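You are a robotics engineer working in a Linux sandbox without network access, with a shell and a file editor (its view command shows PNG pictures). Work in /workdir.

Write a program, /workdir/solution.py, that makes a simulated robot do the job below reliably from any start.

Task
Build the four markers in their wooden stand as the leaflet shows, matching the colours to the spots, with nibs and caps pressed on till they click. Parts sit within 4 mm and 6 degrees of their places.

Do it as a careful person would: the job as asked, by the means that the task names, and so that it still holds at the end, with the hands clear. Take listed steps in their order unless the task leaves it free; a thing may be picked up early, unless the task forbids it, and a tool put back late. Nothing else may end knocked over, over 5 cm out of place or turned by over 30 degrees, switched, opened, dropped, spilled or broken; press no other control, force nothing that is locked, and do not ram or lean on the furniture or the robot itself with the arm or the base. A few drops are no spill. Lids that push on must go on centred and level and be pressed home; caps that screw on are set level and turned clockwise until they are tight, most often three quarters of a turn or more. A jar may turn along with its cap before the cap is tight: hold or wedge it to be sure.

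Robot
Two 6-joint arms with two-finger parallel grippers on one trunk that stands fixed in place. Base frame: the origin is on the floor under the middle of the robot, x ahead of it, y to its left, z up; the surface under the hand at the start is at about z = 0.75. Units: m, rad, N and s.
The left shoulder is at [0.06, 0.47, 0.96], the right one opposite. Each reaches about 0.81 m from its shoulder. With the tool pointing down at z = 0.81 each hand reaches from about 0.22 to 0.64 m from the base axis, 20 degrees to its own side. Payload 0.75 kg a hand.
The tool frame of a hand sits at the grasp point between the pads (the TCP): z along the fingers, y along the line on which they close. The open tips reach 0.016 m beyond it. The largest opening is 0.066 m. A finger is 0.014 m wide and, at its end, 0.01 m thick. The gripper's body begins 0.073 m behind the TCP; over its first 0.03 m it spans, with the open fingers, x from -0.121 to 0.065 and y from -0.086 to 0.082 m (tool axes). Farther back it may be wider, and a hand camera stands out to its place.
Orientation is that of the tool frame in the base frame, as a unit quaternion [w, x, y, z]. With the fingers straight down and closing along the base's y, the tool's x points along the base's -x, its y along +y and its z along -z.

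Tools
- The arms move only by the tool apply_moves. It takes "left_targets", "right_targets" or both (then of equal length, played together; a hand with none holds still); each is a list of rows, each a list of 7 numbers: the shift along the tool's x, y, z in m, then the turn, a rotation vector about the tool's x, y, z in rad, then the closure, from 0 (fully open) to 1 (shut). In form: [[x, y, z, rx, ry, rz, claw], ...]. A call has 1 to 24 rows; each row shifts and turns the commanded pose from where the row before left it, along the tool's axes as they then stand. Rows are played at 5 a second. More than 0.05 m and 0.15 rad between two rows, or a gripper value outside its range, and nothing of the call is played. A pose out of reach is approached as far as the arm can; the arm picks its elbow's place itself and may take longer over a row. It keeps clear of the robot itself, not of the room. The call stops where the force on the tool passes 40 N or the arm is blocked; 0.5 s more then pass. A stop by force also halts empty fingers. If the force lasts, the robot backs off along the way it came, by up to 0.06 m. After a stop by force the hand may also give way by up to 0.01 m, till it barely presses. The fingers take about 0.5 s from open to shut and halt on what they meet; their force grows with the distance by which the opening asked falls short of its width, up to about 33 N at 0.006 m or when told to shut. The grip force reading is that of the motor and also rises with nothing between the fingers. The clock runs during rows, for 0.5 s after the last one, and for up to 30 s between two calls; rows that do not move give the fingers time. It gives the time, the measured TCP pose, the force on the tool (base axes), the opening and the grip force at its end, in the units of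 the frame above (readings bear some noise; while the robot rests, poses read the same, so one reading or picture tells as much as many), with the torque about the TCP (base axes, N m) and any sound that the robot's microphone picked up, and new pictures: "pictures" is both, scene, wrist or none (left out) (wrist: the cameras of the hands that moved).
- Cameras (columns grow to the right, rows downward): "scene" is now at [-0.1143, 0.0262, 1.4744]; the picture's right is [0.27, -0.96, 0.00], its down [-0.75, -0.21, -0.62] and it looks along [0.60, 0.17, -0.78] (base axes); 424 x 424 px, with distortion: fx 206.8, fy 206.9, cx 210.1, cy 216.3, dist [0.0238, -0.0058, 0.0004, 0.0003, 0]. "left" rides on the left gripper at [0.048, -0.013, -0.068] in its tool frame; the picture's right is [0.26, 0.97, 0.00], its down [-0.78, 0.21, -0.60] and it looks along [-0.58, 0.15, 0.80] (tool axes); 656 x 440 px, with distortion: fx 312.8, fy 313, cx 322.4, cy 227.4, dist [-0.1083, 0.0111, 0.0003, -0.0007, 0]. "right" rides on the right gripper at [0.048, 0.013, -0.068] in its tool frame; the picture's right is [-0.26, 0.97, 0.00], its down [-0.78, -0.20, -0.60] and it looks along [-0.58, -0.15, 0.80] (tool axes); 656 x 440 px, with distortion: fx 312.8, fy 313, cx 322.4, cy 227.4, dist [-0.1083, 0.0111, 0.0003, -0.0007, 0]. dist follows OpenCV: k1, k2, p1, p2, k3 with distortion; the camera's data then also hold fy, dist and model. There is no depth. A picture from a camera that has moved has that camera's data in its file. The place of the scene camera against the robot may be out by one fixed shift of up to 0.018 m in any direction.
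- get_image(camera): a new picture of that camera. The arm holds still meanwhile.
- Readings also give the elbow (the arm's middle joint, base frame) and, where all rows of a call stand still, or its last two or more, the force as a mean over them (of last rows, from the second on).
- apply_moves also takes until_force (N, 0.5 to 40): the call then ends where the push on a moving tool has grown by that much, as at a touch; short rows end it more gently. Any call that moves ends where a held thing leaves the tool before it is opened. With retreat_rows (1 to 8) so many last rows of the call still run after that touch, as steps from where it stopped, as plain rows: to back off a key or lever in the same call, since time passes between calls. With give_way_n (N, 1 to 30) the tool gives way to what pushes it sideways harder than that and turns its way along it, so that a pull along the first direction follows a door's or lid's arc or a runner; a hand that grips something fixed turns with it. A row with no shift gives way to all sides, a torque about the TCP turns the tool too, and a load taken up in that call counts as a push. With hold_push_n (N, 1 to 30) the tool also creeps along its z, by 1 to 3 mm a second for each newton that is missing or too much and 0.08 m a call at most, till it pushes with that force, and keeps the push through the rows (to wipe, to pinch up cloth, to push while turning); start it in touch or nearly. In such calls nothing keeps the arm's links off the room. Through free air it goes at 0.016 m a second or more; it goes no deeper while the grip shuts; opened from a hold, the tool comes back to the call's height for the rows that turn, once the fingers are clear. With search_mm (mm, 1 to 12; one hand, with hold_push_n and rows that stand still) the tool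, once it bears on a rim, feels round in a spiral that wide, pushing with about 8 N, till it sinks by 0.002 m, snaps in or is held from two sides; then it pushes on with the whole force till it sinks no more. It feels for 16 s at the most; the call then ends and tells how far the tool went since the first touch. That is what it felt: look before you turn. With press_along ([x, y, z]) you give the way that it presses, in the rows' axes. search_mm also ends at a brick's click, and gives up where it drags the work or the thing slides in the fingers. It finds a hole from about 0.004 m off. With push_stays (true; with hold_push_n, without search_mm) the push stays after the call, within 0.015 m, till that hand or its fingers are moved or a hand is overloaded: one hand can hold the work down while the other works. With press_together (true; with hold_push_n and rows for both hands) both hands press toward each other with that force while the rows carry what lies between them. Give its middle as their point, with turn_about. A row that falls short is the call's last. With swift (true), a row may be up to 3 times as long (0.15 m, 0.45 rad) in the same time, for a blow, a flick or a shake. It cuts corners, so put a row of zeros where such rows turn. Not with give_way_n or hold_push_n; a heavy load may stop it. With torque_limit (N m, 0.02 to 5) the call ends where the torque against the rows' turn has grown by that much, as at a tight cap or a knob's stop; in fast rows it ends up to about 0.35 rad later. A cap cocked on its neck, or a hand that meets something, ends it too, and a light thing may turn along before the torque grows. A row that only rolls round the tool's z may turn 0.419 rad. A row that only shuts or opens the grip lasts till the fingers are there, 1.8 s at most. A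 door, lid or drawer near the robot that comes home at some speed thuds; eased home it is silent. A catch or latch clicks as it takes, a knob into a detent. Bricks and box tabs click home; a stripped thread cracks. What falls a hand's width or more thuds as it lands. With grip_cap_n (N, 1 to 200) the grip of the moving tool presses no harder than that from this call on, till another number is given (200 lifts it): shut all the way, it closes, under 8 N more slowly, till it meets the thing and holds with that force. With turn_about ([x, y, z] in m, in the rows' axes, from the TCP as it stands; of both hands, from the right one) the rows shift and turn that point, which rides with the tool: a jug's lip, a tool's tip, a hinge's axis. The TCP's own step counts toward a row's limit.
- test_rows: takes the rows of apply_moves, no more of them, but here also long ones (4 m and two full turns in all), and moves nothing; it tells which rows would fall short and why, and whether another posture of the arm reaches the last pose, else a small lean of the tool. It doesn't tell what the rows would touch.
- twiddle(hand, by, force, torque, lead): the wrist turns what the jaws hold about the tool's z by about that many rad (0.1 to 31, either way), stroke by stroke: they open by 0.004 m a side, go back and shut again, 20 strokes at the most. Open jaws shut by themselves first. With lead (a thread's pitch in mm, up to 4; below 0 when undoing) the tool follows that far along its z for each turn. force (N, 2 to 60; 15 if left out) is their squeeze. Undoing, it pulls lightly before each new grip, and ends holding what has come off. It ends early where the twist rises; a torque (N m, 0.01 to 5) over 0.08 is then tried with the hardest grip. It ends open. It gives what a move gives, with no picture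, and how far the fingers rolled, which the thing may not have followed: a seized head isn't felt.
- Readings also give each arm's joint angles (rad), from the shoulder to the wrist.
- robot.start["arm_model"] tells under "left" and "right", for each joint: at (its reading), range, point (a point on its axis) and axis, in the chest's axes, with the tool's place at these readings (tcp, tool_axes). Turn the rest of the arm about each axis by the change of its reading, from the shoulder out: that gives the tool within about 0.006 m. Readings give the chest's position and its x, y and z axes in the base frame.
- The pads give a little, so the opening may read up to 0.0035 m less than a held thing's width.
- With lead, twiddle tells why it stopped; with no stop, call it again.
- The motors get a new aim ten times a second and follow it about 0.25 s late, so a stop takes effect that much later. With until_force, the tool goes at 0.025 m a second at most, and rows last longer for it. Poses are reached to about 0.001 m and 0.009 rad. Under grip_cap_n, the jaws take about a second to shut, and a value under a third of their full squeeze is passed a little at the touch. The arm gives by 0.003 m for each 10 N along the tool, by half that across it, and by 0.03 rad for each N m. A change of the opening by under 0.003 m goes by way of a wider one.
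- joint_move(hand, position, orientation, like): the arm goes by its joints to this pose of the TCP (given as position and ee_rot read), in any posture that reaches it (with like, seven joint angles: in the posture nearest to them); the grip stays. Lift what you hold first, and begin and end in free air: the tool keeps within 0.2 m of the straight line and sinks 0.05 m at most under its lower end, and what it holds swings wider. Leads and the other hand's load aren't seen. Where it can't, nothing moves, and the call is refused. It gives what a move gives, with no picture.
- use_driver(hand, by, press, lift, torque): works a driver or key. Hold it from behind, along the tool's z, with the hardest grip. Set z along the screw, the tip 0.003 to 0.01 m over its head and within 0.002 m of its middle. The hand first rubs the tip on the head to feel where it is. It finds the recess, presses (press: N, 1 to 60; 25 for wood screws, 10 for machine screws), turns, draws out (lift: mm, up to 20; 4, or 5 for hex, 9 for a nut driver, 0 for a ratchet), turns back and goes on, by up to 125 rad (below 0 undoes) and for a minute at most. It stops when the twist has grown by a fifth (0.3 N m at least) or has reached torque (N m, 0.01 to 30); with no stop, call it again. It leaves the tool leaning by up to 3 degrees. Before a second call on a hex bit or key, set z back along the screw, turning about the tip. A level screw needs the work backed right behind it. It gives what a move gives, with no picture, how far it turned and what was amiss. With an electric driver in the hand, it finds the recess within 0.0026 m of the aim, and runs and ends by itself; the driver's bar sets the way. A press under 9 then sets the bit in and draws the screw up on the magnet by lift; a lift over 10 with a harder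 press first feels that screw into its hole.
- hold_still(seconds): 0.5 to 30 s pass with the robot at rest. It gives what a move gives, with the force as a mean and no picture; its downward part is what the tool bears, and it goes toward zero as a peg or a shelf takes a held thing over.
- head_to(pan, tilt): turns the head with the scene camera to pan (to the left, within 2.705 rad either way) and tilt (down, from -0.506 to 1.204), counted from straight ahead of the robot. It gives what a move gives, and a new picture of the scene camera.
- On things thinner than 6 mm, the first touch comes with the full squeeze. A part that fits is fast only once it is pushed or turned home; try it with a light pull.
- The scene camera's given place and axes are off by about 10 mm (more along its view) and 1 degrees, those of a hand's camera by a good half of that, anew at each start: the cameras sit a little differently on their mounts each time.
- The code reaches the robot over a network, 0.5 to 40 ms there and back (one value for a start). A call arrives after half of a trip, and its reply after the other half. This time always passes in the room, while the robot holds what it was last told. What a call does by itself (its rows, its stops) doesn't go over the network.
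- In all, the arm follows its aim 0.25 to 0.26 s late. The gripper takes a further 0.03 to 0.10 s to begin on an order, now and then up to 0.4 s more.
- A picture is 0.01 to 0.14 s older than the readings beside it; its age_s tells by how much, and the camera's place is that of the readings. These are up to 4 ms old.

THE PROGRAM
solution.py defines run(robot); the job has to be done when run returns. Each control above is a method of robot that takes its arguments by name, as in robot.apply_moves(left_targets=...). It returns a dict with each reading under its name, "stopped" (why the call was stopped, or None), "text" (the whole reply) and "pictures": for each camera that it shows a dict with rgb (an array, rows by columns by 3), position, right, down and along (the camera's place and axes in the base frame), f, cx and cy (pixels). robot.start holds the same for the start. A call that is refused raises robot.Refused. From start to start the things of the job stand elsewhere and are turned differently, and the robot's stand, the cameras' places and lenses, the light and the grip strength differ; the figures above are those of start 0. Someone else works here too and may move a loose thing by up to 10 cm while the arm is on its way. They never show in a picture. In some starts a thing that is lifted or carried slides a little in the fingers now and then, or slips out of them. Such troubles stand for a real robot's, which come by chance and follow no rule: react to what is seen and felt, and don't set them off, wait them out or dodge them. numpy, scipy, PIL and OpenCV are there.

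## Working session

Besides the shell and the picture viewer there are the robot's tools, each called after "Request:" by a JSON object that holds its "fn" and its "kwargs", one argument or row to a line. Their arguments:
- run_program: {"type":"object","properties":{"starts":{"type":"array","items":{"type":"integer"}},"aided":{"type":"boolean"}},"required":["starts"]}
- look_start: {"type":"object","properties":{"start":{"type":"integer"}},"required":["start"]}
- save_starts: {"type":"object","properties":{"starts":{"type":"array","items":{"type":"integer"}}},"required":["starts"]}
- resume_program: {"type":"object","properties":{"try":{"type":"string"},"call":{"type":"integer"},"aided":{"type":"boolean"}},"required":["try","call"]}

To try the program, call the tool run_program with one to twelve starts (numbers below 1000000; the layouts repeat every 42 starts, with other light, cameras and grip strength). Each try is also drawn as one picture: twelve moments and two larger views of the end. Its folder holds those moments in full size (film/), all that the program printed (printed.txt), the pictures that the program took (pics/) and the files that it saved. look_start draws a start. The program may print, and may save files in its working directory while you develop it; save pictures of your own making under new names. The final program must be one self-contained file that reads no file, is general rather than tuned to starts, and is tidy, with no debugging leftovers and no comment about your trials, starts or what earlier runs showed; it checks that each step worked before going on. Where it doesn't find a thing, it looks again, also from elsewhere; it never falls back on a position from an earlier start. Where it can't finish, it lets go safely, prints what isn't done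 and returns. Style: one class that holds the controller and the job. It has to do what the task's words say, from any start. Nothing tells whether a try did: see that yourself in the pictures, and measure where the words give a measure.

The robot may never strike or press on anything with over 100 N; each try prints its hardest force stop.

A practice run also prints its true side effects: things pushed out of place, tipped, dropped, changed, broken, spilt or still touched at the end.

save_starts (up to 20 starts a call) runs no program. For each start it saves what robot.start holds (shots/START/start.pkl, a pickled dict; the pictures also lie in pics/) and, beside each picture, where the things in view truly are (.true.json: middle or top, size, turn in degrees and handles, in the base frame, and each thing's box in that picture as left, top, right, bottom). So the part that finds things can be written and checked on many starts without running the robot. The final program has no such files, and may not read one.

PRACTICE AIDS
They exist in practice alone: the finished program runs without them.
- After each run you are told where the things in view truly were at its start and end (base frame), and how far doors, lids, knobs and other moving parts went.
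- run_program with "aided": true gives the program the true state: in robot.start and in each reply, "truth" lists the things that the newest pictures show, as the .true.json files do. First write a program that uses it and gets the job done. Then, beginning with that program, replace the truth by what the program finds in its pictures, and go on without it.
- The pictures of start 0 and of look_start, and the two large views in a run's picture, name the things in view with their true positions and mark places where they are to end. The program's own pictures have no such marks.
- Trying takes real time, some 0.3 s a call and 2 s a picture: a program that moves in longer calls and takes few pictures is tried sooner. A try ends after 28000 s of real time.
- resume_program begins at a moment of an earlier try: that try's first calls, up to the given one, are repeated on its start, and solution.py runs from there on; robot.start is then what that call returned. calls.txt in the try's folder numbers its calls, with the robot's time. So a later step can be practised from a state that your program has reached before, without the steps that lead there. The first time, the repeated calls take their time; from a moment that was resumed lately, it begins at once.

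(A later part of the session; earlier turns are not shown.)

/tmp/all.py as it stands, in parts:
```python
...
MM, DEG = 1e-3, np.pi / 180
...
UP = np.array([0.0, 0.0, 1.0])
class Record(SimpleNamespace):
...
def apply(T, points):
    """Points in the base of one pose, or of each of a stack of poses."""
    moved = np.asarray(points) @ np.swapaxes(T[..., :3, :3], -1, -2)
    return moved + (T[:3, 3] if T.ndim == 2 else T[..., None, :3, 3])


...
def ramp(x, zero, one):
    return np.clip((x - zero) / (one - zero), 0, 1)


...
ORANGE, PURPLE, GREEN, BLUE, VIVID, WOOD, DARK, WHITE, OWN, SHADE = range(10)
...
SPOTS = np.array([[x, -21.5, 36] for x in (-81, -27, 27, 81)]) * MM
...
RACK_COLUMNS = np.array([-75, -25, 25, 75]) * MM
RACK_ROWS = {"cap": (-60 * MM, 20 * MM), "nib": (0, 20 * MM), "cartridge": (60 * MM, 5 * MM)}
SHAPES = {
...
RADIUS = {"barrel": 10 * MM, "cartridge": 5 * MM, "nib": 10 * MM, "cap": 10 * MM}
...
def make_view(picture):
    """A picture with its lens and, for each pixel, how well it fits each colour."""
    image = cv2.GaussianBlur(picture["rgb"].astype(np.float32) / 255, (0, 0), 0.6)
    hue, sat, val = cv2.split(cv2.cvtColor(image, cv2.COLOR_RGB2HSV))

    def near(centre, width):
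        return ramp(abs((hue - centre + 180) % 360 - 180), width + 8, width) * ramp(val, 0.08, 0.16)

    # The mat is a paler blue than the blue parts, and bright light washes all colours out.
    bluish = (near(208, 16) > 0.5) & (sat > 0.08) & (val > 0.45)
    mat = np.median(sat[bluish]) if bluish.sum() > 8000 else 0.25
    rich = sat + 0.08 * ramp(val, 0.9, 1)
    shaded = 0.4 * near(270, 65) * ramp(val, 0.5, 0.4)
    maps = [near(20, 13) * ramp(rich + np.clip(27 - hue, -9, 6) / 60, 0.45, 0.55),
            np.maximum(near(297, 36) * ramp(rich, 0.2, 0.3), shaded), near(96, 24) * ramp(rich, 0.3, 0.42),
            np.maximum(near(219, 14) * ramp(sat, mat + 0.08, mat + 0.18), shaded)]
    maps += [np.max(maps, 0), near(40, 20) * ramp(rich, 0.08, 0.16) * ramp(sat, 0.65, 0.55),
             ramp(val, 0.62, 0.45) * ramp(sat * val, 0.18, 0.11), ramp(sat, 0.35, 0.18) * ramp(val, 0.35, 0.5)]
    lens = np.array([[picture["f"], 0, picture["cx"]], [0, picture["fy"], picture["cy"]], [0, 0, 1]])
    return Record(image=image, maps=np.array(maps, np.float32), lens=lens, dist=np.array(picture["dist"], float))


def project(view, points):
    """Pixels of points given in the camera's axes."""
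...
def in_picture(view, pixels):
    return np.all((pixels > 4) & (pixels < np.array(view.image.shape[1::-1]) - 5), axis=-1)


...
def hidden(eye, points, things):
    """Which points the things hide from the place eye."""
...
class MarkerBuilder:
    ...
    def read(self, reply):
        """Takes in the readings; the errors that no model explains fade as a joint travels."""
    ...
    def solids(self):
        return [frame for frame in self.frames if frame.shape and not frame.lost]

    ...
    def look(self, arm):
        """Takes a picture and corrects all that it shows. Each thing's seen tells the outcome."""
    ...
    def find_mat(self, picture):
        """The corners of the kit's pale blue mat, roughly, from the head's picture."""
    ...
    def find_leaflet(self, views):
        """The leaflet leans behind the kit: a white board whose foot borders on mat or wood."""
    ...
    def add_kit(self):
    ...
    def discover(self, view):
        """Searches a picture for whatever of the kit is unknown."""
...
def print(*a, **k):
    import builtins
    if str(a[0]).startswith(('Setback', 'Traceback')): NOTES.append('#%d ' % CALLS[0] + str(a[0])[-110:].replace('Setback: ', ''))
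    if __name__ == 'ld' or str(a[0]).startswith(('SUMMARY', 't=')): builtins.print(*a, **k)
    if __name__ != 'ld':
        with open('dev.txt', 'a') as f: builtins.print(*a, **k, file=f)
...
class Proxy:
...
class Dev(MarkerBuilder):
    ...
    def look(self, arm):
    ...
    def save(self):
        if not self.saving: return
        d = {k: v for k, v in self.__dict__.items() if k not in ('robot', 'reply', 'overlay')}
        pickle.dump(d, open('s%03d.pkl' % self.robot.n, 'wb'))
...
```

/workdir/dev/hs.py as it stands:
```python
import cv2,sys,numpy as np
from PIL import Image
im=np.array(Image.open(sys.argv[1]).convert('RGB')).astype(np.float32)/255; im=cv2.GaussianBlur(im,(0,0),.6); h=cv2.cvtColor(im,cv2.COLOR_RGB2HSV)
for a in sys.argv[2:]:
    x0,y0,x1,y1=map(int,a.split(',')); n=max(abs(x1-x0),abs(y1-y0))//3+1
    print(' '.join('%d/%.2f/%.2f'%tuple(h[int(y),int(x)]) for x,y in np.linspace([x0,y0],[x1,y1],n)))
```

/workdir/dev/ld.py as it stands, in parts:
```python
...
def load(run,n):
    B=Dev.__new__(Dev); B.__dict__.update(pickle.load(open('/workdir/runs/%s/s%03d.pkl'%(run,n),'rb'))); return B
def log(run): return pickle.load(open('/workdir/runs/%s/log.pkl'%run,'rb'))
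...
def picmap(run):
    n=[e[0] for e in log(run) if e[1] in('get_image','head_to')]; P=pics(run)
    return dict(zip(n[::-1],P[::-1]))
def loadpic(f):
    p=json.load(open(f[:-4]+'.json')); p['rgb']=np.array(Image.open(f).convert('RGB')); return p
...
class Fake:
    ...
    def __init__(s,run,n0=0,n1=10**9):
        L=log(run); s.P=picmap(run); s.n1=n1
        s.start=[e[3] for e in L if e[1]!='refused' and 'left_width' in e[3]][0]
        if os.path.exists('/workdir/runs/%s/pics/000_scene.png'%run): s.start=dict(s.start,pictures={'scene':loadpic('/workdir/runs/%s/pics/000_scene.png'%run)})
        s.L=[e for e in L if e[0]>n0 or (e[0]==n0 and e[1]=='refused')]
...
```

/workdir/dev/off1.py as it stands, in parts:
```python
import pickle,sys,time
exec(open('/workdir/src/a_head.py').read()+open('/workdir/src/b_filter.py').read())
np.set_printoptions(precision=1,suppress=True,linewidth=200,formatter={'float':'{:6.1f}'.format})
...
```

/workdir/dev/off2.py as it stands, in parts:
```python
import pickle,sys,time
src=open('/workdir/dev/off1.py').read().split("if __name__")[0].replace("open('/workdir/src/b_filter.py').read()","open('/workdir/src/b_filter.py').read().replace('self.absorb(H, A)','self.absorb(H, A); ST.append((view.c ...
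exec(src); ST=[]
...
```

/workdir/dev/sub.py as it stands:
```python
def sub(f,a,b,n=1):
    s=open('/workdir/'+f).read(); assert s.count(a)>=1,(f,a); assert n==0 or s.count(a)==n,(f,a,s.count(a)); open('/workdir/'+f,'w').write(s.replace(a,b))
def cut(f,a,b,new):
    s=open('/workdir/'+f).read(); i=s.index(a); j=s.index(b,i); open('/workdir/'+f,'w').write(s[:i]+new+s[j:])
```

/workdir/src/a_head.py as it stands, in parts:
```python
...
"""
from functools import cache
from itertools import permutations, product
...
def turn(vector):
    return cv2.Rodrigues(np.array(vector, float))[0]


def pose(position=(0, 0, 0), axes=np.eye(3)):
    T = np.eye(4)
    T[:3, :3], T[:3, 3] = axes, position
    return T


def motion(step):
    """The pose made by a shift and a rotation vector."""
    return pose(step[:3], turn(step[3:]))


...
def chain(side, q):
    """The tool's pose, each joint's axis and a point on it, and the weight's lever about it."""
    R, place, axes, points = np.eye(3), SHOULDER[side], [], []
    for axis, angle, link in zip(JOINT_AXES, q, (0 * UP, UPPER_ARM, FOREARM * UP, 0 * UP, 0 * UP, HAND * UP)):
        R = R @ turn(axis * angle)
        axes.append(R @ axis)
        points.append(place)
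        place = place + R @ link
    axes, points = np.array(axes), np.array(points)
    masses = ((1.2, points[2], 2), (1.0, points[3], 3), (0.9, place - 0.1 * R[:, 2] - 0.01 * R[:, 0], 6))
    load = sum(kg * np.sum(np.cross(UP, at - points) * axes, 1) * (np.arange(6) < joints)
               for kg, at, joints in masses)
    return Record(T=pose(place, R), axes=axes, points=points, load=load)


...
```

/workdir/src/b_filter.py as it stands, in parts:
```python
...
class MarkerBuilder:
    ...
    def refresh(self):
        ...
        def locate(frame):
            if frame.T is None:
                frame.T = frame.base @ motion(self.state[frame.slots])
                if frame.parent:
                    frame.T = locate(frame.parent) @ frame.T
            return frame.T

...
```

View /tmp/m.png

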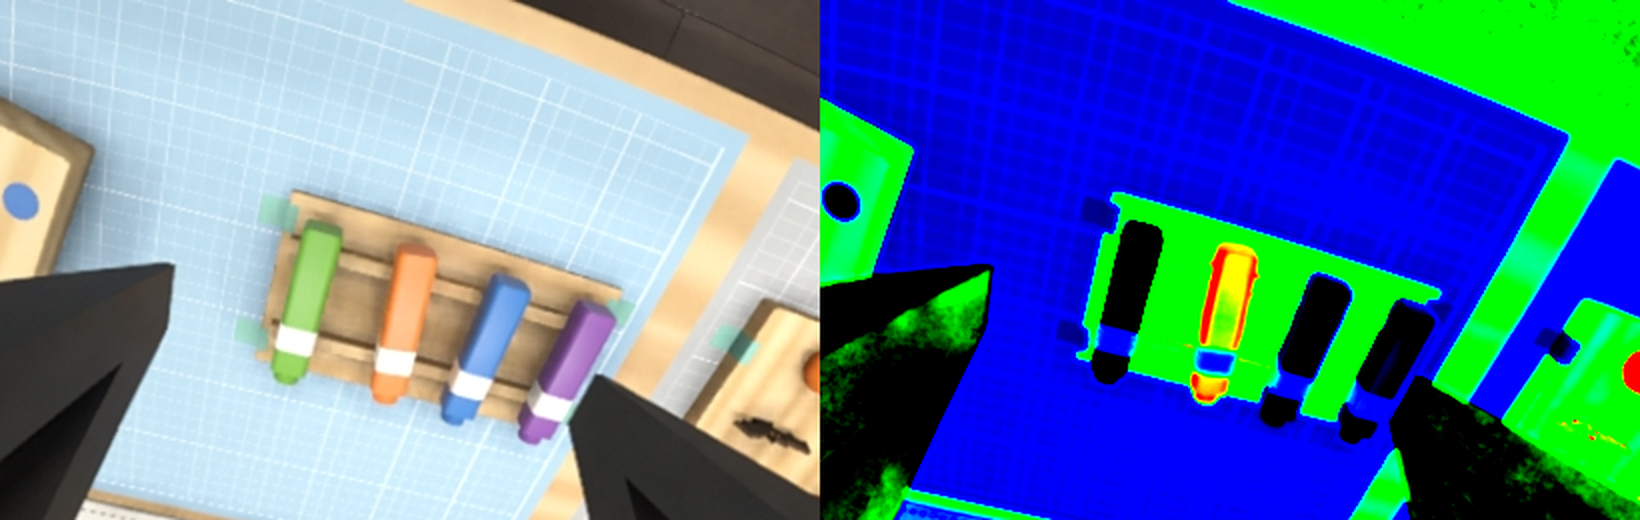

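```bash
cd /workdir/dev; cat > cs.py <<'E'
# colour samples of the materials from replayed surveys
from ld import *
OUT=[]
def surf(t):
    P=[]
    if t.kind in('stand','rack'):
        if t.kind=='stand': P+=[(x*MM,y*MM,36*MM,WOOD) for x in(-102,-54,0,54,102) for y in(-25,0,25)]+[(*s,10+k) for k,s in enumerate(SPOTS)]
        else: P+=[(x*MM,y*MM,25*MM,WOOD) for x in(-70,-30,30,72) for y in(-50,0,50)]
        return np.array(P),np.tile(UP,(len(P),1))
    N=[]
    for z,c in {'barrel':[(10,0),(25,0),(40,0),(59,WHITE),(73,0)],'cartridge':[(35,0),(55,0),(75,0)],'nib':[(12,DARK),(20,DARK)],'cap':[(12,0),(22,0),(32,0)]}[t.kind]:
        for a in np.arange(0,360,90 if t.kind=='barrel' else 45)*DEG:
            n=np.array([np.cos(a),np.sin(a),0]); P.append((*(n*RADIUS[t.kind]+UP*z*MM),c or t.colour)); N.append(n)
    if t.kind=='cap': P.append((0,0,38*MM,t.colour)); N.append(UP)
    return np.array(P),np.array(N)
for run in sys.argv[1:]:
    F=Fake(run); R=Proxy(F); B=Dev(R); B.verbose=0; B.saving=False
    B.add_kit(); B.mat=B.find_mat(loadpic('/workdir/runs/%s/pics/000_scene.png'%run)); views=[]
    while F.L and len(views)<12:
        n,name,k,m=F.L[0]
        if name=='refused': F.L.pop(0); continue
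        if name=='head_to': R.head_to(); continue
        if name!='get_image': B.read(getattr(R,name)()); continue
        arm=B.arms[k['camera']=='right']; v=B.look(arm); views.append(v); B.discover(v)
        if len(views)>=2 and not(B.leaflet or B.stand.lost or B.rack.lost): B.find_leaflet(views)
        eye=arm.camera.T
        for t in (B.stand,B.rack,*B.parts):
            if not t.seen or t.colour==VIVID and t in B.parts: continue
            P,N=surf(t); W=apply(t.T,P[:,:3]); N=N@t.T[:3,:3].T; s=eye[:3,3]-W; d=norm(s,axis=1); s/=d[:,None]
            px=project(v,apply(inv(eye),W)); ok=(np.sum(N*s,1)>.55)&in_picture(v,px)&(d<.42)
            ok&=~hidden(eye[:3,3],W+N*MM,[x for x in B.solids() if x is not arm.palm and x is not t])
            for p,c in zip(px[ok],P[ok,3].astype(int)):
                if c>=10:
                    if not B.hole_colours: continue
                    c=10+B.hole_colours[c-10]
                OUT.append((sys.argv.index(run),arm.side=='right',n,c,*v.image[int(p[1]+.5),int(p[0]+.5)],*v.maps[:,int(p[1]+.5),int(p[0]+.5)]))
np.save('/tmp/cs.npy',np.array(OUT,float))
E
python cs.py 021_start{1,6,38,15,43,51,27,32}; cat > cp.py <<'E'
import numpy as np,cv2
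D=np.load('/tmp/cs.npy'); H=cv2.cvtColor(D[None,:,4:7].astype(np.float32),cv2.COLOR_RGB2HSV)[0]
im=np.full((900,1500,3),255,np.uint8)
col={0:(0,120,255),1:(200,0,160),2:(0,170,0),3:(255,0,0),5:(60,90,120),6:(0,0,0),7:(170,170,170)}
for d,h in zip(D,H):
    c=int(d[3]); p=(int(h[0]*4)+20,int(880-h[1]*850))
    if c>=10: cv2.circle(im,p,4,col[c-10],1)
    else: cv2.circle(im,p,1,col[c],-1)
for x in range(0,361,20): cv2.putText(im,str(x),(x*4+12,897),0,.4,(0,0,0))
for y in range(0,11): cv2.putText(im,str(y/10),(0,int(884-y*85)),0,.4,(0,0,0))
cv2.imwrite('/tmp/m.png',im)
for c in (0,1,2,3,5,6,7,10,11,12,13):
    m=D[:,3]==c; print(c,m.sum(),'own<.5: %.3f'%(D[m,7+c%10]<.5).mean(),'others>.5',np.round((D[m,7:]>.5).mean(0),2))
for r in np.unique(D[:,0]):
    for s in(0,1):
        m=(D[:,0]==r)&(D[:,1]==s); w=m&(D[:,3]==5); o=m&(D[:,3]%10==0)
        print(int(r),s,'wood',np.percentile(H[w,0],[3,50,97]).round(),np.percentile(H[w,1],[3,50,97]).round(2),'or',np.percentile(H[o,0],[3,50,97]).round(),np.percentile(H[o,1],[3,50,97]).round(2))
E
python cp.py
```

```text
0 268 own<.5: 0.000 others>.5 [1.   0.   0.   0.   1.   0.18 0.   0.  ]
1 243 own<.5: 0.016 others>.5 [0.   0.98 0.   0.   0.98 0.   0.3  0.  ]
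2 413 own<.5: 0.010 others>.5 [0.   0.   0.99 0.   0.99 0.   0.   0.  ]
3 340 own<.5: 0.141 others>.5 [0.   0.   0.   0.86 0.86 0.   0.23 0.  ]
5 937 own<.5: 0.004 others>.5 [0.   0.   0.   0.   0.   1.   0.   0.07]
6 298 own<.5: 0.010 others>.5 [0.   0.   0.   0.   0.   0.88 0.99 0.01]
7 64 own<.5: 0.156 others>.5 [0.02 0.   0.   0.   0.02 0.41 0.12 0.84]
10 38 own<.5: 0.000 others>.5 [1.   0.   0.   0.   1.   0.32 0.   0.  ]
11 39 own<.5: 0.026 others>.5 [0.   0.97 0.   0.   0.97 0.   0.03 0.  ]
12 37 own<.5: 0.000 others>.5 [0. 0. 1. 0. 1. 0. 0. 0.]
13 31 own<.5: 0.000 others>.5 [0. 0. 0. 1. 1. 0. 0. 0.]
1 0 wood [36. 41. 53.] [0.21 0.31 0.39] or [22. 25. 29.] [0.51 0.64 0.78]
1 1 wood [35. 36. 60.] [0.19 0.33 0.38] or [20. 23. 27.] [0.52 0.77 0.81]
2 0 wood [34. 39. 52.] [0.25 0.34 0.41] or [22. 25. 28.] [0.65 0.71 0.81]
2 1 wood [35. 39. 55.] [0.21 0.33 0.39] or [20. 23. 25.] [0.51 0.78 0.81]
3 0 wood [32. 34. 37.] [0.35 0.39 0.45] or [20. 23. 28.] [0.54 0.72 0.84]
3 1 wood [32. 34. 51.] [0.28 0.38 0.44] or [19. 22. 25.] [0.53 0.77 0.82]
4 0 wood [33. 35. 38.] [0.29 0.32 0.38] or [20. 23. 25.] [0.54 0.66 0.79]
4 1 wood [31. 32. 35.] [0.32 0.36 0.41] or [19. 21. 23.] [0.55 0.77 0.82]
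5 0 wood [32. 41. 60.] [0.2  0.33 0.43] or [21. 24. 28.] [0.54 0.64 0.81]
5 1 wood [29. 31. 42.] [0.28 0.42 0.48] or [19. 21. 27.] [0.53 0.81 0.85]
6 0 wood [32. 38. 42.] [0.29 0.36 0.46] or [21. 23. 27.] [0.57 0.77 0.85]
6 1 wood [33. 36. 53.] [0.24 0.39 0.46] or [20. 23. 28.] [0.49 0.81 0.85]
7 0 wood [33. 37. 43.] [0.27 0.34 0.4 ] or [22. 24. 26.] [0.5  0.59 0.66]
7 1 wood [32. 35. 39.] [0.33 0.38 0.43] or [19. 22. 25.] [0.5  0.75 0.82]
8 0 wood [40. 44. 50.] [0.24 0.3  0.37] or [23. 25. 28.] [0.6  0.65 0.8 ]
8 1 wood [32. 35. 55.] [0.28 0.4  0.44] or [20. 23. 26.] [0.54 0.81 0.84]
```

View /tmp/m.png

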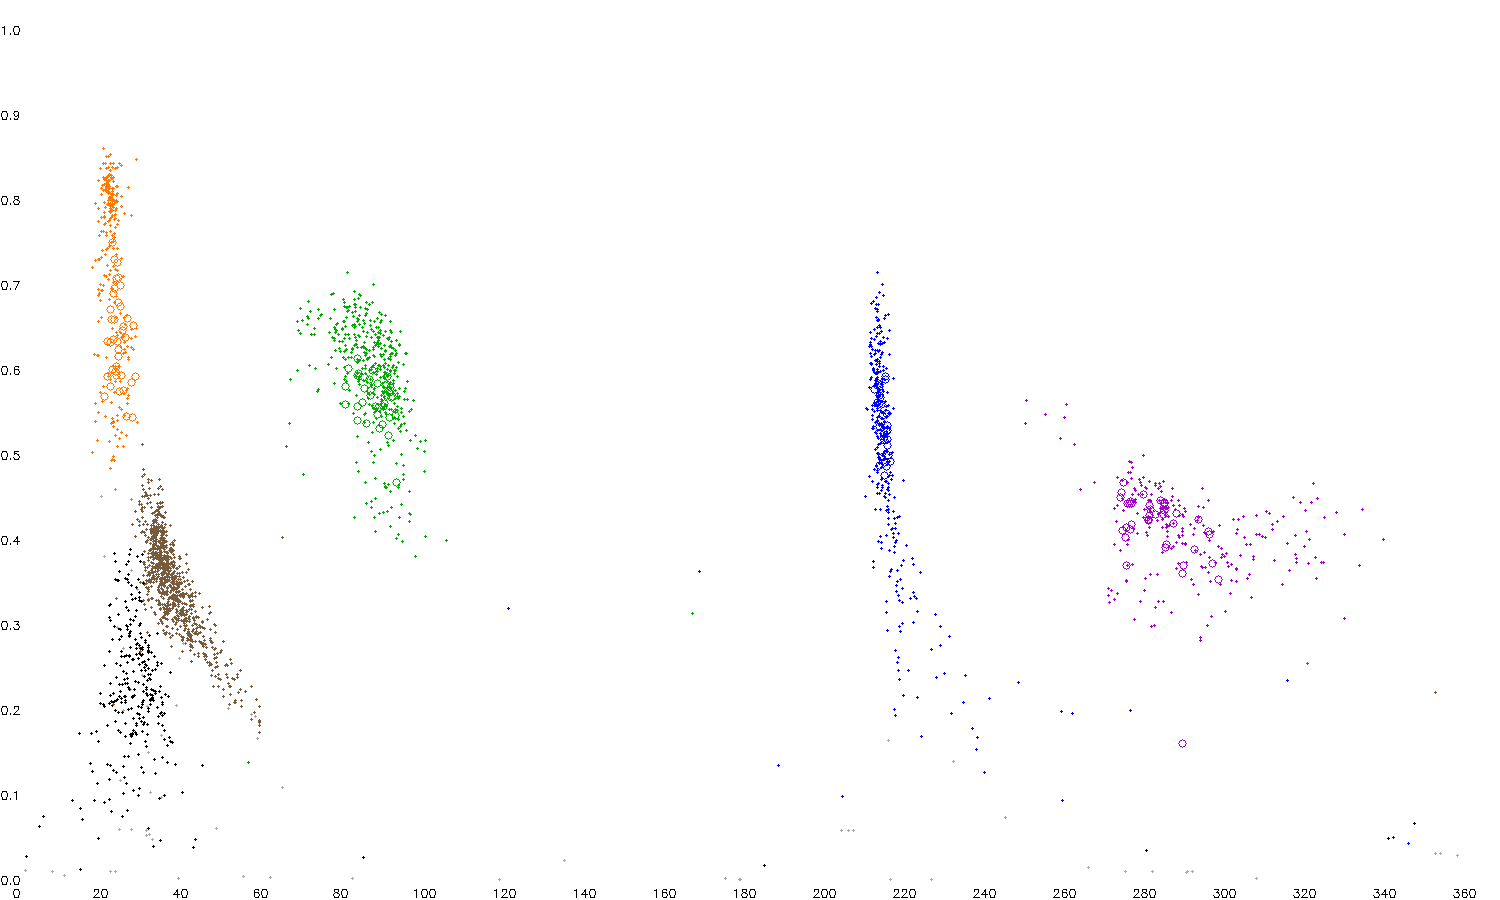

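```bash
cd /workdir/dev; python hs.py ../runs/021_start6/pics/020_left.png 358,128,345,172 340,150,366,150; python - <<'E'
import numpy as np,cv2
D=np.load('/tmp/cs.npy'); H=cv2.cvtColor(D[None,:,4:7].astype(np.float32),cv2.COLOR_RGB2HSV)[0]
for lo,hi in((0,.6),(.6,.8),(.8,.9),(.9,.96),(.96,.99),(.99,1.01)):
    w=(D[:,3]==5)&(H[:,2]>lo)&(H[:,2]<=hi); o=(D[:,3]%10==0)&(H[:,2]>lo)&(H[:,2]<=hi)
    print(lo,hi,w.sum(),np.percentile(H[w,0],[0,3,50]).round(),np.percentile(H[w,1],[50,97,100]).round(2),'| or',o.sum(),np.percentile(H[o,0],[50,97,100]).round(),np.percentile(H[o,1],[0,3,50]).round(2))
E
```

```text
25/0.53/0.97 28/0.52/1.00 27/0.51/1.00 27/0.51/1.00 27/0.50/1.00 27/0.48/1.00 27/0.46/1.00 28/0.44/1.00 28/0.43/1.00 28/0.43/1.00 28/0.42/1.00 28/0.44/1.00 28/0.45/1.00 28/0.47/1.00 28/0.45/0.99
31/0.45/0.55 26/0.64/0.66 25/0.67/0.95 28/0.46/1.00 27/0.45/1.00 27/0.47/1.00 28/0.49/1.00 26/0.61/0.97 30/0.42/0.70
0 0.6 4 [32. 33. 41.] [0.3  0.32 0.33] | or 56 [23. 27. 29.] [0.57 0.67 0.79]
0.6 0.8 76 [23. 30. 34.] [0.37 0.47 0.51] | or 106 [22. 24. 24.] [0.5  0.56 0.79]
0.8 0.9 278 [24. 31. 35.] [0.36 0.45 0.47] | or 32 [23. 27. 27.] [0.52 0.54 0.79]
0.9 0.96 239 [28. 31. 36.] [0.36 0.44 0.46] | or 38 [24. 28. 28.] [0.48 0.49 0.6 ]
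0.96 0.99 133 [29. 31. 37.] [0.36 0.44 0.48] | or 22 [24. 27. 27.] [0.53 0.55 0.64]
0.99 1.01 207 [31. 34. 42.] [0.31 0.4  0.41] | or 52 [25. 29. 29.] [0.45 0.48 0.59]
```

```bash
cd /workdir; python - <<'E'
import sys; sys.path.insert(0,'dev')
from sub import *
sub('src/a_head.py','''    maps = [near(20, 13) * ramp(rich + np.clip(27 - hue, -9, 6) / 60, 0.45, 0.55),''','''    redder = np.clip(27 + 5 * ramp(val, 0.98, 1) - hue, -9, 6) / 60
    maps = [near(20, 13) * ramp(rich + redder, 0.45, 0.55),''')
E
cd dev; N=3 python rs.py 021_start6; python -m cProfile -o /tmp/p.prof rs.py 021_start43 021_start51 >/dev/null; python - <<'E'
import pstats
pstats.Stats('/tmp/p.prof').sort_stats('cumtime').print_stats('all.py',26)
E
```

```text
021_start6 r:R-sopgbH l:RS-opgb l:S- cpu 7
     stan e[1.7 0.3 -0.1] orbarr e[3.1 0.8 0.6] pubarr e[4.1 1.2 0.6] grbarr e[2.8 0.6 1.0] blbarr e[4.1 1.3 0.1] orcap e[1.4 0.2 0.0] sd [2.1 2.4]
Mon Dec 21 09:41:10 2026    /tmp/p.prof

         9350996 function calls (9132023 primitive calls) in 28.475 seconds

   Ordered by: cumulative time
   List reduced from 2541 to 87 due to restriction <'all.py'>
   List reduced from 87 to 26 due to restriction <26>

   ncalls  tottime  percall  cumtime  percall filename:lineno(function)
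      285    0.006    0.000   20.304    0.071 /tmp/all.py:1435(match)
      285    0.362    0.001   20.295    0.071 /tmp/all.py:604(match)
       18    0.000    0.000   19.437    1.080 /tmp/all.py:1425(look)
       18    0.001    0.000   19.436    1.080 /tmp/all.py:684(look)
       22    0.019    0.001   13.534    0.615 /tmp/all.py:729(find)
       74    0.001    0.000   10.336    0.140 /tmp/all.py:748(attempt)
      294    0.005    0.000    9.673    0.033 /tmp/all.py:669(follow)
     2659    0.151    0.000    8.683    0.003 /tmp/all.py:522(refresh)
       58    0.000    0.000    8.126    0.140 /tmp/all.py:758(<lambda>)
       18    0.001    0.000    6.714    0.373 /tmp/all.py:1133(discover)
      985    0.043    0.000    5.381    0.005 /tmp/all.py:404(group_edges)
     1405    0.382    0.000    5.248    0.004 /tmp/all.py:381(visible_edges)
   126548    0.240    0.000    4.972    0.000 /tmp/all.py:29(turn)
     5474    0.822    0.000    4.610    0.001 /tmp/all.py:96(chain)
129421/76265    0.731    0.000    4.008    0.000 /tmp/all.py:524(locate)
    80378    0.179    0.000    3.850    0.000 /tmp/all.py:39(motion)
     1581    1.675    0.001    3.791    0.002 /tmp/all.py:362(hidden)
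      774    0.638    0.001    2.487    0.003 /tmp/all.py:412(find_edges)
       18    0.007    0.000    2.126    0.118 /tmp/all.py:657(picture)
       22    0.091    0.004    2.047    0.093 /tmp/all.py:303(make_view)
     2486    0.237    0.000    1.968    0.001 /tmp/all.py:432(edge_errors)
     2072    0.456    0.000    1.953    0.001 /tmp/all.py:705(block_guesses)
    21896    0.283    0.000    1.903    0.000 /tmp/all.py:106(<genexpr>)
    14213    1.074    0.000    1.760    0.000 /tmp/all.py:326(project)
   106098    0.438    0.000    1.285    0.000 /tmp/all.py:33(pose)
     1274    0.021    0.000    0.993    0.001 /tmp/all.py:551(relative_sensitivity)
```

```bash
cd /workdir; python - <<'E'
import sys,re; sys.path.insert(0,'dev')
from sub import *
sub('src/a_head.py','''    return cv2.Rodrigues(np.array(vector, float))[0]
''','''    """The rotation matrix of a rotation vector."""
    angle = math.hypot(*vector)
    x, y, z = (float(part) / (angle or 1) for part in vector)
    s, c = math.sin(angle), math.cos(angle)
    k = 1 - c
    return np.array([[c + k * x * x, k * x * y - s * z, k * x * z + s * y],
                     [k * x * y + s * z, c + k * y * y, k * y * z - s * x],
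                     [k * x * z - s * y, k * y * z + s * x, c + k * z * z]])
''')
sub('src/a_head.py','from functools import cache','import math\nfrom functools import cache')
sub('src/a_head.py','''    T = np.eye(4)
    T[:3, :3], T[:3, 3] = axes, position
''','''    T = np.zeros((4, 4))
    T[:3, :3], T[:3, 3], T[3, 3] = axes, position, 1
''')
sub('src/a_head.py','''    load = sum(kg * np.sum(np.cross(UP, at - points) * axes, 1) * (np.arange(6) < joints)
               for kg, at, joints in masses)
''','''    levers = sum(kg * (at - points) * (np.arange(6) < joints)[:, None] for kg, at, joints in masses)
    load = levers[:, 0] * axes[:, 1] - levers[:, 1] * axes[:, 0]
''')
sub('src/b_filter.py','''                frame.T = frame.base @ motion(self.state[frame.slots])
''','''                step = self.state[frame.slots]
                frame.T = frame.base @ motion(step) if step.any() else frame.base.copy()
''')
E
cd dev; time python rs.py 021_start43 021_start51;  python -m cProfile -o /tmp/p.prof rs.py 021_start43 021_start51 >/dev/null; python - <<'E'
import pstats
pstats.Stats('/tmp/p.prof').sort_stats('tottime').print_stats(14)
E
```

```text
021_start43 r:R-sopgbH l:S-opgb l:- r:RS- r:RS- r:RS- l:RS- l:RS- l:RS- cpu 8
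     stan e[4.5 0.9 -0.1] orbarr e[3.2 1.7 0.7] pubarr e[1.7 2.0 2.5] grbarr e[3.3 1.0 0.9] blbarr e[2.5 1.6 1.5] orcap e[6.4 -0.3 0.2] sd [0.8 0.7]
021_start51 r:R-sopgbH l:S-opgb l:- r:RS- r:RS- r:RS- l:RS- l:RS- l:RS- cpu 8
     stan e[-2.8 -1.2 -0.1] orbarr e[-2.0 -1.1 2.1] pubarr e[-1.5 -0.2 2.0] grbarr e[-2.2 0.0 1.1] blbarr e[-1.6 -0.5 2.2] orcap e[-4.3 -1.0 0.2] sd [0.9 0.9]
Mon Dec 21 09:42:06 2026    /tmp/p.prof

         8150532 function calls (7931566 primitive calls) in 19.590 seconds

   Ordered by: internal time
   List reduced from 2544 to 14 due to restriction <14>

   ncalls  tottime  percall  cumtime  percall filename:lineno(function)
   217417    2.145    0.000    2.145    0.000 {method 'reduce' of 'numpy.ufunc' objects}
     1581    1.555    0.001    3.546    0.002 /tmp/all.py:370(hidden)
   154523    1.074    0.000    1.083    0.000 {built-in method numpy.array}
    14213    0.990    0.000    1.618    0.000 /tmp/all.py:334(project)
      774    0.590    0.001    2.326    0.003 /tmp/all.py:420(find_edges)
      154    0.560    0.004    0.703    0.005 /tmp/all.py:316(near)
    87859    0.524    0.000    1.023    0.000 /tmp/all.py:30(turn)
     5474    0.498    0.000    1.247    0.000 /tmp/all.py:104(chain)
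     3700    0.434    0.000    0.434    0.000 {remap}
129421/76265    0.400    0.000    1.245    0.000 /tmp/all.py:532(locate)
    44638    0.392    0.000    0.525    0.000 /tmp/all.py:70(apply)
     2072    0.383    0.000    1.607    0.001 /tmp/all.py:714(block_guesses)
     1405    0.363    0.000    4.901    0.003 /tmp/all.py:389(visible_edges)


real	0m17.377s
user	0m16.815s
sys	0m0.888s
```

```bash
cd /workdir/dev; cat > q3.py <<'E'
from ld import *
L=log(sys.argv[1]); a,b=int(sys.argv[2]),int(sys.argv[3])
np.set_printoptions(formatter={'float':'{:.1f}'.format})
for n,name,k,m in L:
    if a<=n<=b and name not in('get_image','refused','head_to','start'):
        side=k.get('hand') or [a for a in k if 'targets' in a][0][:-8]
        rows=np.array(k.get(side+'_targets',[[0]*7]))
        R=Rotation.from_quat(np.roll(m[side+'_ee_rot'],-1))
        print(n,name[:5],side[0],'t',m.get('t'),np.array(m[side+'_position'])*1000,'cmd',R.apply(rows[:,:3].sum(0))*1000,'F',m.get(side+'_force'),'w %.1f'%(m[side+'_width']*1000),np.round(np.delete(m[side+'_joint angles'],2),2).tolist(),len(rows),m.get('heard') or '',m.get('stopped') or '')
E
python q3.py 019_start0 402 409; python q3.py 019_start0 436 445;  python q3.py 019_start0 477 494; python q3.py 019_start0 524 532
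```

```text
403 apply r t 582.5 [480.7 117.1 888.7] cmd [-1.5 -3.9 -44.4] F [2.7, 3.2, 3.9] w 19.3 [0.95, 1.0, 0.7, 0.0, 0.66, 0.09] 5  
405 apply r t 585.6 [481.8 114.2 873.7] cmd [0.1 -0.7 -11.9] F [4.0, 4.7, 4.1] w 19.3 [0.95, 1.01, 0.74, -0.02, 0.61, 0.11] 6  
406 apply r t 587.5 [483.9 118.0 870.2] cmd [1.6 3.2 -3.0] F [4.8, 5.8, 4.1] w 19.3 [0.95, 1.02, 0.74, -0.01, 0.58, 0.1] 7  
407 apply r t 589.7 [482.6 113.5 863.5] cmd [-3.3 -4.7 -13.8] F [-4.7, -9.3, 4.4] w 19.2 [0.95, 1.02, 0.76, -0.02, 0.58, 0.12] 8 snap 
408 apply r t 590.8 [481.7 113.1 856.5] cmd [0.0 0.0 -0.0] F [-12.6, -17.7, 1.1] w 30.1 [0.95, 1.02, 0.76, -0.02, 0.6, 0.12] 2  
409 apply r t 593.4 [479.5 113.3 924.2] cmd [2.9 3.2 104.7] F [5.2, 7.5, -4.8] w 30.1 [0.95, 0.96, 0.65, -0.0, 0.77, 0.1] 10  
437 apply r t 634.1 [528.3 82.4 888.8] cmd [1.2 0.8 -2.8] F [-14.2, -17.3, 2.0] w 19.2 [0.85, 0.92, 0.95, 0.17, 0.32, -0.11] 6  
439 apply r t 636.9 [526.5 81.6 877.0] cmd [-1.3 -1.6 -15.5] F [-0.5, -3.3, 4.3] w 19.2 [0.85, 0.93, 0.98, 0.2, 0.28, -0.14] 6  
440 apply r t 638.5 [527.7 83.2 866.8] cmd [0.7 0.6 -9.1] F [-1.4, 0.3, 4.0] w 19.2 [0.85, 0.95, 0.98, 0.22, 0.26, -0.18] 5  
441 apply r t 639.8 [526.8 81.3 864.4] cmd [0.2 0.1 -3.6] F [-7.8, -7.6, 5.7] w 19.2 [0.85, 0.96, 0.98, 0.23, 0.26, -0.18] 4  
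442 apply r t 641.4 [525.8 84.2 864.3] cmd [0.1 0.1 -2.7] F [-4.3, -4.7, 5.9] w 19.2 [0.85, 0.96, 0.98, 0.24, 0.25, -0.18] 5  
443 apply r t 642.9 [528.4 83.2 862.0] cmd [-0.8 -0.9 -5.5] F [-1.1, -2.6, 5.4] w 19.2 [0.85, 0.96, 0.98, 0.24, 0.23, -0.19] 5 snap 
444 apply r t 644.0 [527.0 82.7 860.1] cmd [0.0 -0.0 -0.0] F [2.5, 0.7, 2.3] w 30.3 [0.86, 0.96, 0.98, 0.23, 0.23, -0.18] 2  
445 apply r t 646.8 [526.3 83.4 922.9] cmd [3.7 5.0 106.9] F [2.3, 1.3, -7.4] w 30.3 [0.86, 0.87, 0.95, 0.15, 0.36, -0.09] 11  
477 apply r t 691.9 [394.0 180.2 893.0] cmd [-1.2 -4.9 -30.9] F [-13.4, -25.7, -0.4] w 18.7 [1.08, 1.07, 0.56, 0.08, 0.74, -0.09] 4  
478 apply r t 693.2 [397.7 184.6 891.2] cmd [1.3 2.0 -2.3] F [-11.0, -22.4, -0.4] w 18.6 [1.08, 1.09, 0.53, 0.07, 0.73, -0.08] 4  
480 apply r t 695.4 [393.9 178.9 893.8] cmd [-1.2 0.1 34.0] F [15.3, 28.4, -2.6] w 18.6 [1.08, 1.07, 0.56, 0.07, 0.74, -0.09] 4  
481 apply r t 696.8 [396.8 181.5 891.7] cmd [3.9 -1.7 -31.6] F [-2.3, -3.5, 2.8] w 18.6 [1.08, 1.07, 0.57, 0.07, 0.71, -0.09] 4  
483 apply r t 700.0 [397.5 182.1 879.0] cmd [-4.4 -0.2 -18.8] F [2.6, 4.1, 4.6] w 18.6 [1.08, 1.08, 0.58, 0.08, 0.69, -0.09] 8  
484 apply r t 702.0 [394.5 182.8 867.5] cmd [0.1 -0.1 -10.9] F [3.0, 5.0, 4.6] w 18.6 [1.08, 1.1, 0.59, 0.08, 0.67, -0.09] 7  
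485 apply r t 703.7 [396.4 184.2 872.5] cmd [4.4 1.6 29.5] F [14.3, 26.8, -0.3] w 18.6 [1.08, 1.09, 0.6, 0.08, 0.65, -0.09] 6  
486 apply r t 705.9 [397.1 185.0 871.9] cmd [-1.7 -3.9 -36.2] F [-8.6, -15.4, 6.5] w 18.6 [1.08, 1.09, 0.6, 0.08, 0.64, -0.09] 8  
487 apply r t 708.1 [397.4 185.5 871.6] cmd [-0.1 -0.1 -3.0] F [7.3, 14.2, 11.5] w 18.6 [1.08, 1.1, 0.59, 0.09, 0.63, -0.09] 8  
488 apply r t 710.4 [398.8 186.8 870.8] cmd [0.7 -0.5 -2.9] F [7.0, 13.5, 8.1] w 18.6 [1.08, 1.1, 0.59, 0.08, 0.62, -0.09] 9  
489 apply r t 713.0 [399.2 184.7 864.3] cmd [-1.1 -0.5 -3.1] F [11.0, 22.2, 10.0] w 18.6 [1.08, 1.1, 0.61, 0.09, 0.62, -0.1] 10  
490 apply r t 715.4 [399.2 185.5 864.9] cmd [1.1 0.3 -2.6] F [1.1, 3.2, 8.9] w 18.6 [1.08, 1.1, 0.62, 0.08, 0.6, -0.09] 9  
491 apply r t 718.2 [399.0 185.9 865.0] cmd [-1.3 -0.5 -3.8] F [1.2, 3.1, 11.0] w 18.6 [1.08, 1.11, 0.6, 0.09, 0.62, -0.1] 11  
492 apply r t 721.2 [398.8 188.0 863.9] cmd [0.6 0.6 -1.8] F [9.0, 18.4, 12.7] w 18.6 [1.08, 1.11, 0.61, 0.1, 0.59, -0.1] 12 snap 
493 apply r t 722.3 [398.1 182.3 844.0] cmd [0.0 -0.0 0.0] F [-1.1, -2.0, 2.8] w 29.7 [1.08, 1.13, 0.62, 0.08, 0.6, -0.09] 2  
494 apply r t 725.3 [394.2 178.6 913.7] cmd [1.5 1.9 111.9] F [-1.3, -0.1, -7.1] w 29.7 [1.08, 1.05, 0.53, 0.07, 0.79, -0.08] 12  
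524 apply r t 767.8 [437.8 147.3 886.9] cmd [1.1 1.9 -4.1] F [-10.5, -18.9, 1.9] w 18.8 [1.04, 0.94, 0.91, -0.25, 0.38, 0.39] 5  
526 apply r t 770.4 [439.4 148.2 879.0] cmd [-0.5 -1.9 -14.6] F [1.8, 3.9, 4.6] w 18.8 [1.04, 0.95, 0.92, -0.29, 0.34, 0.43] 6  
527 apply r t 772.1 [440.8 148.4 868.5] cmd [-0.0 -0.1 -10.9] F [2.7, 4.0, 4.7] w 18.8 [1.04, 0.97, 0.93, -0.3, 0.32, 0.44] 6  
528 apply r t 773.5 [439.8 148.9 865.5] cmd [0.0 0.0 -3.9] F [1.9, 4.7, 5.3] w 18.8 [1.04, 0.97, 0.93, -0.31, 0.31, 0.45] 4  
529 apply r t 775.0 [440.3 149.2 865.3] cmd [-0.0 0.0 -2.9] F [-5.3, -11.8, 7.1] w 18.8 [1.04, 0.97, 0.93, -0.31, 0.3, 0.45] 5  
530 apply r t 776.5 [441.4 149.1 863.6] cmd [0.0 0.0 -3.0] F [1.4, 3.1, 7.1] w 18.8 [1.04, 0.98, 0.94, -0.34, 0.29, 0.48] 5 snap 
531 apply r t 777.7 [440.4 148.8 859.8] cmd [0.0 0.0 0.0] F [1.4, -0.5, 3.2] w 29.8 [1.04, 0.98, 0.94, -0.34, 0.29, 0.48] 2  
532 apply r t 780.4 [438.7 150.8 923.4] cmd [3.7 6.8 105.7] F [-0.3, -0.9, -8.1] w 29.8 [1.05, 0.89, 0.89, -0.24, 0.42, 0.37] 11  
```

```bash
cd /workdir; ls; ls src dev; wc -l src/*; cat dev/mk.sh
```

```text
crop.py
dev
lay.pkl
lay.py
lay2.py
mont.py
pics
runs
shots
solution.py
src
start0
dev:
G.pkl
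base.py
cams.pkl
cp.py
cs.py
fing.py
geo.py
hs.py
j1.py
ld.py
leaf.py
leaf2.py
mk.sh
off1.py
off2.py
off3.py
off4.py
off5.py
plan1.py
q1.py
q2.py
q3.py
q4.py
rp.py
rs.py
rs2.py
show.py
sub.py
t1.py
t2.py
t3.py
t4.py
tail.py
tm.py
vis.py
x0.py
x1.py
x2.py

src:
a_head.py
b_filter.py
c_see.py
d_move.py
e_job.py
  452 src/a_head.py
  213 src/b_filter.py
  147 src/c_see.py
  299 src/d_move.py
  267 src/e_job.py
 1378 total
#!/bin/bash
# mk.sh [dev tail files]
cd /workdir/src; cat a_head.py b_filter.py c_see.py d_move.py e_job.py > /workdir/solution.py
for f in "$@"; do cat /workdir/dev/$f >> /workdir/solution.py; done
python -c "import ast;ast.parse(open('/workdir/solution.py').read())"
```

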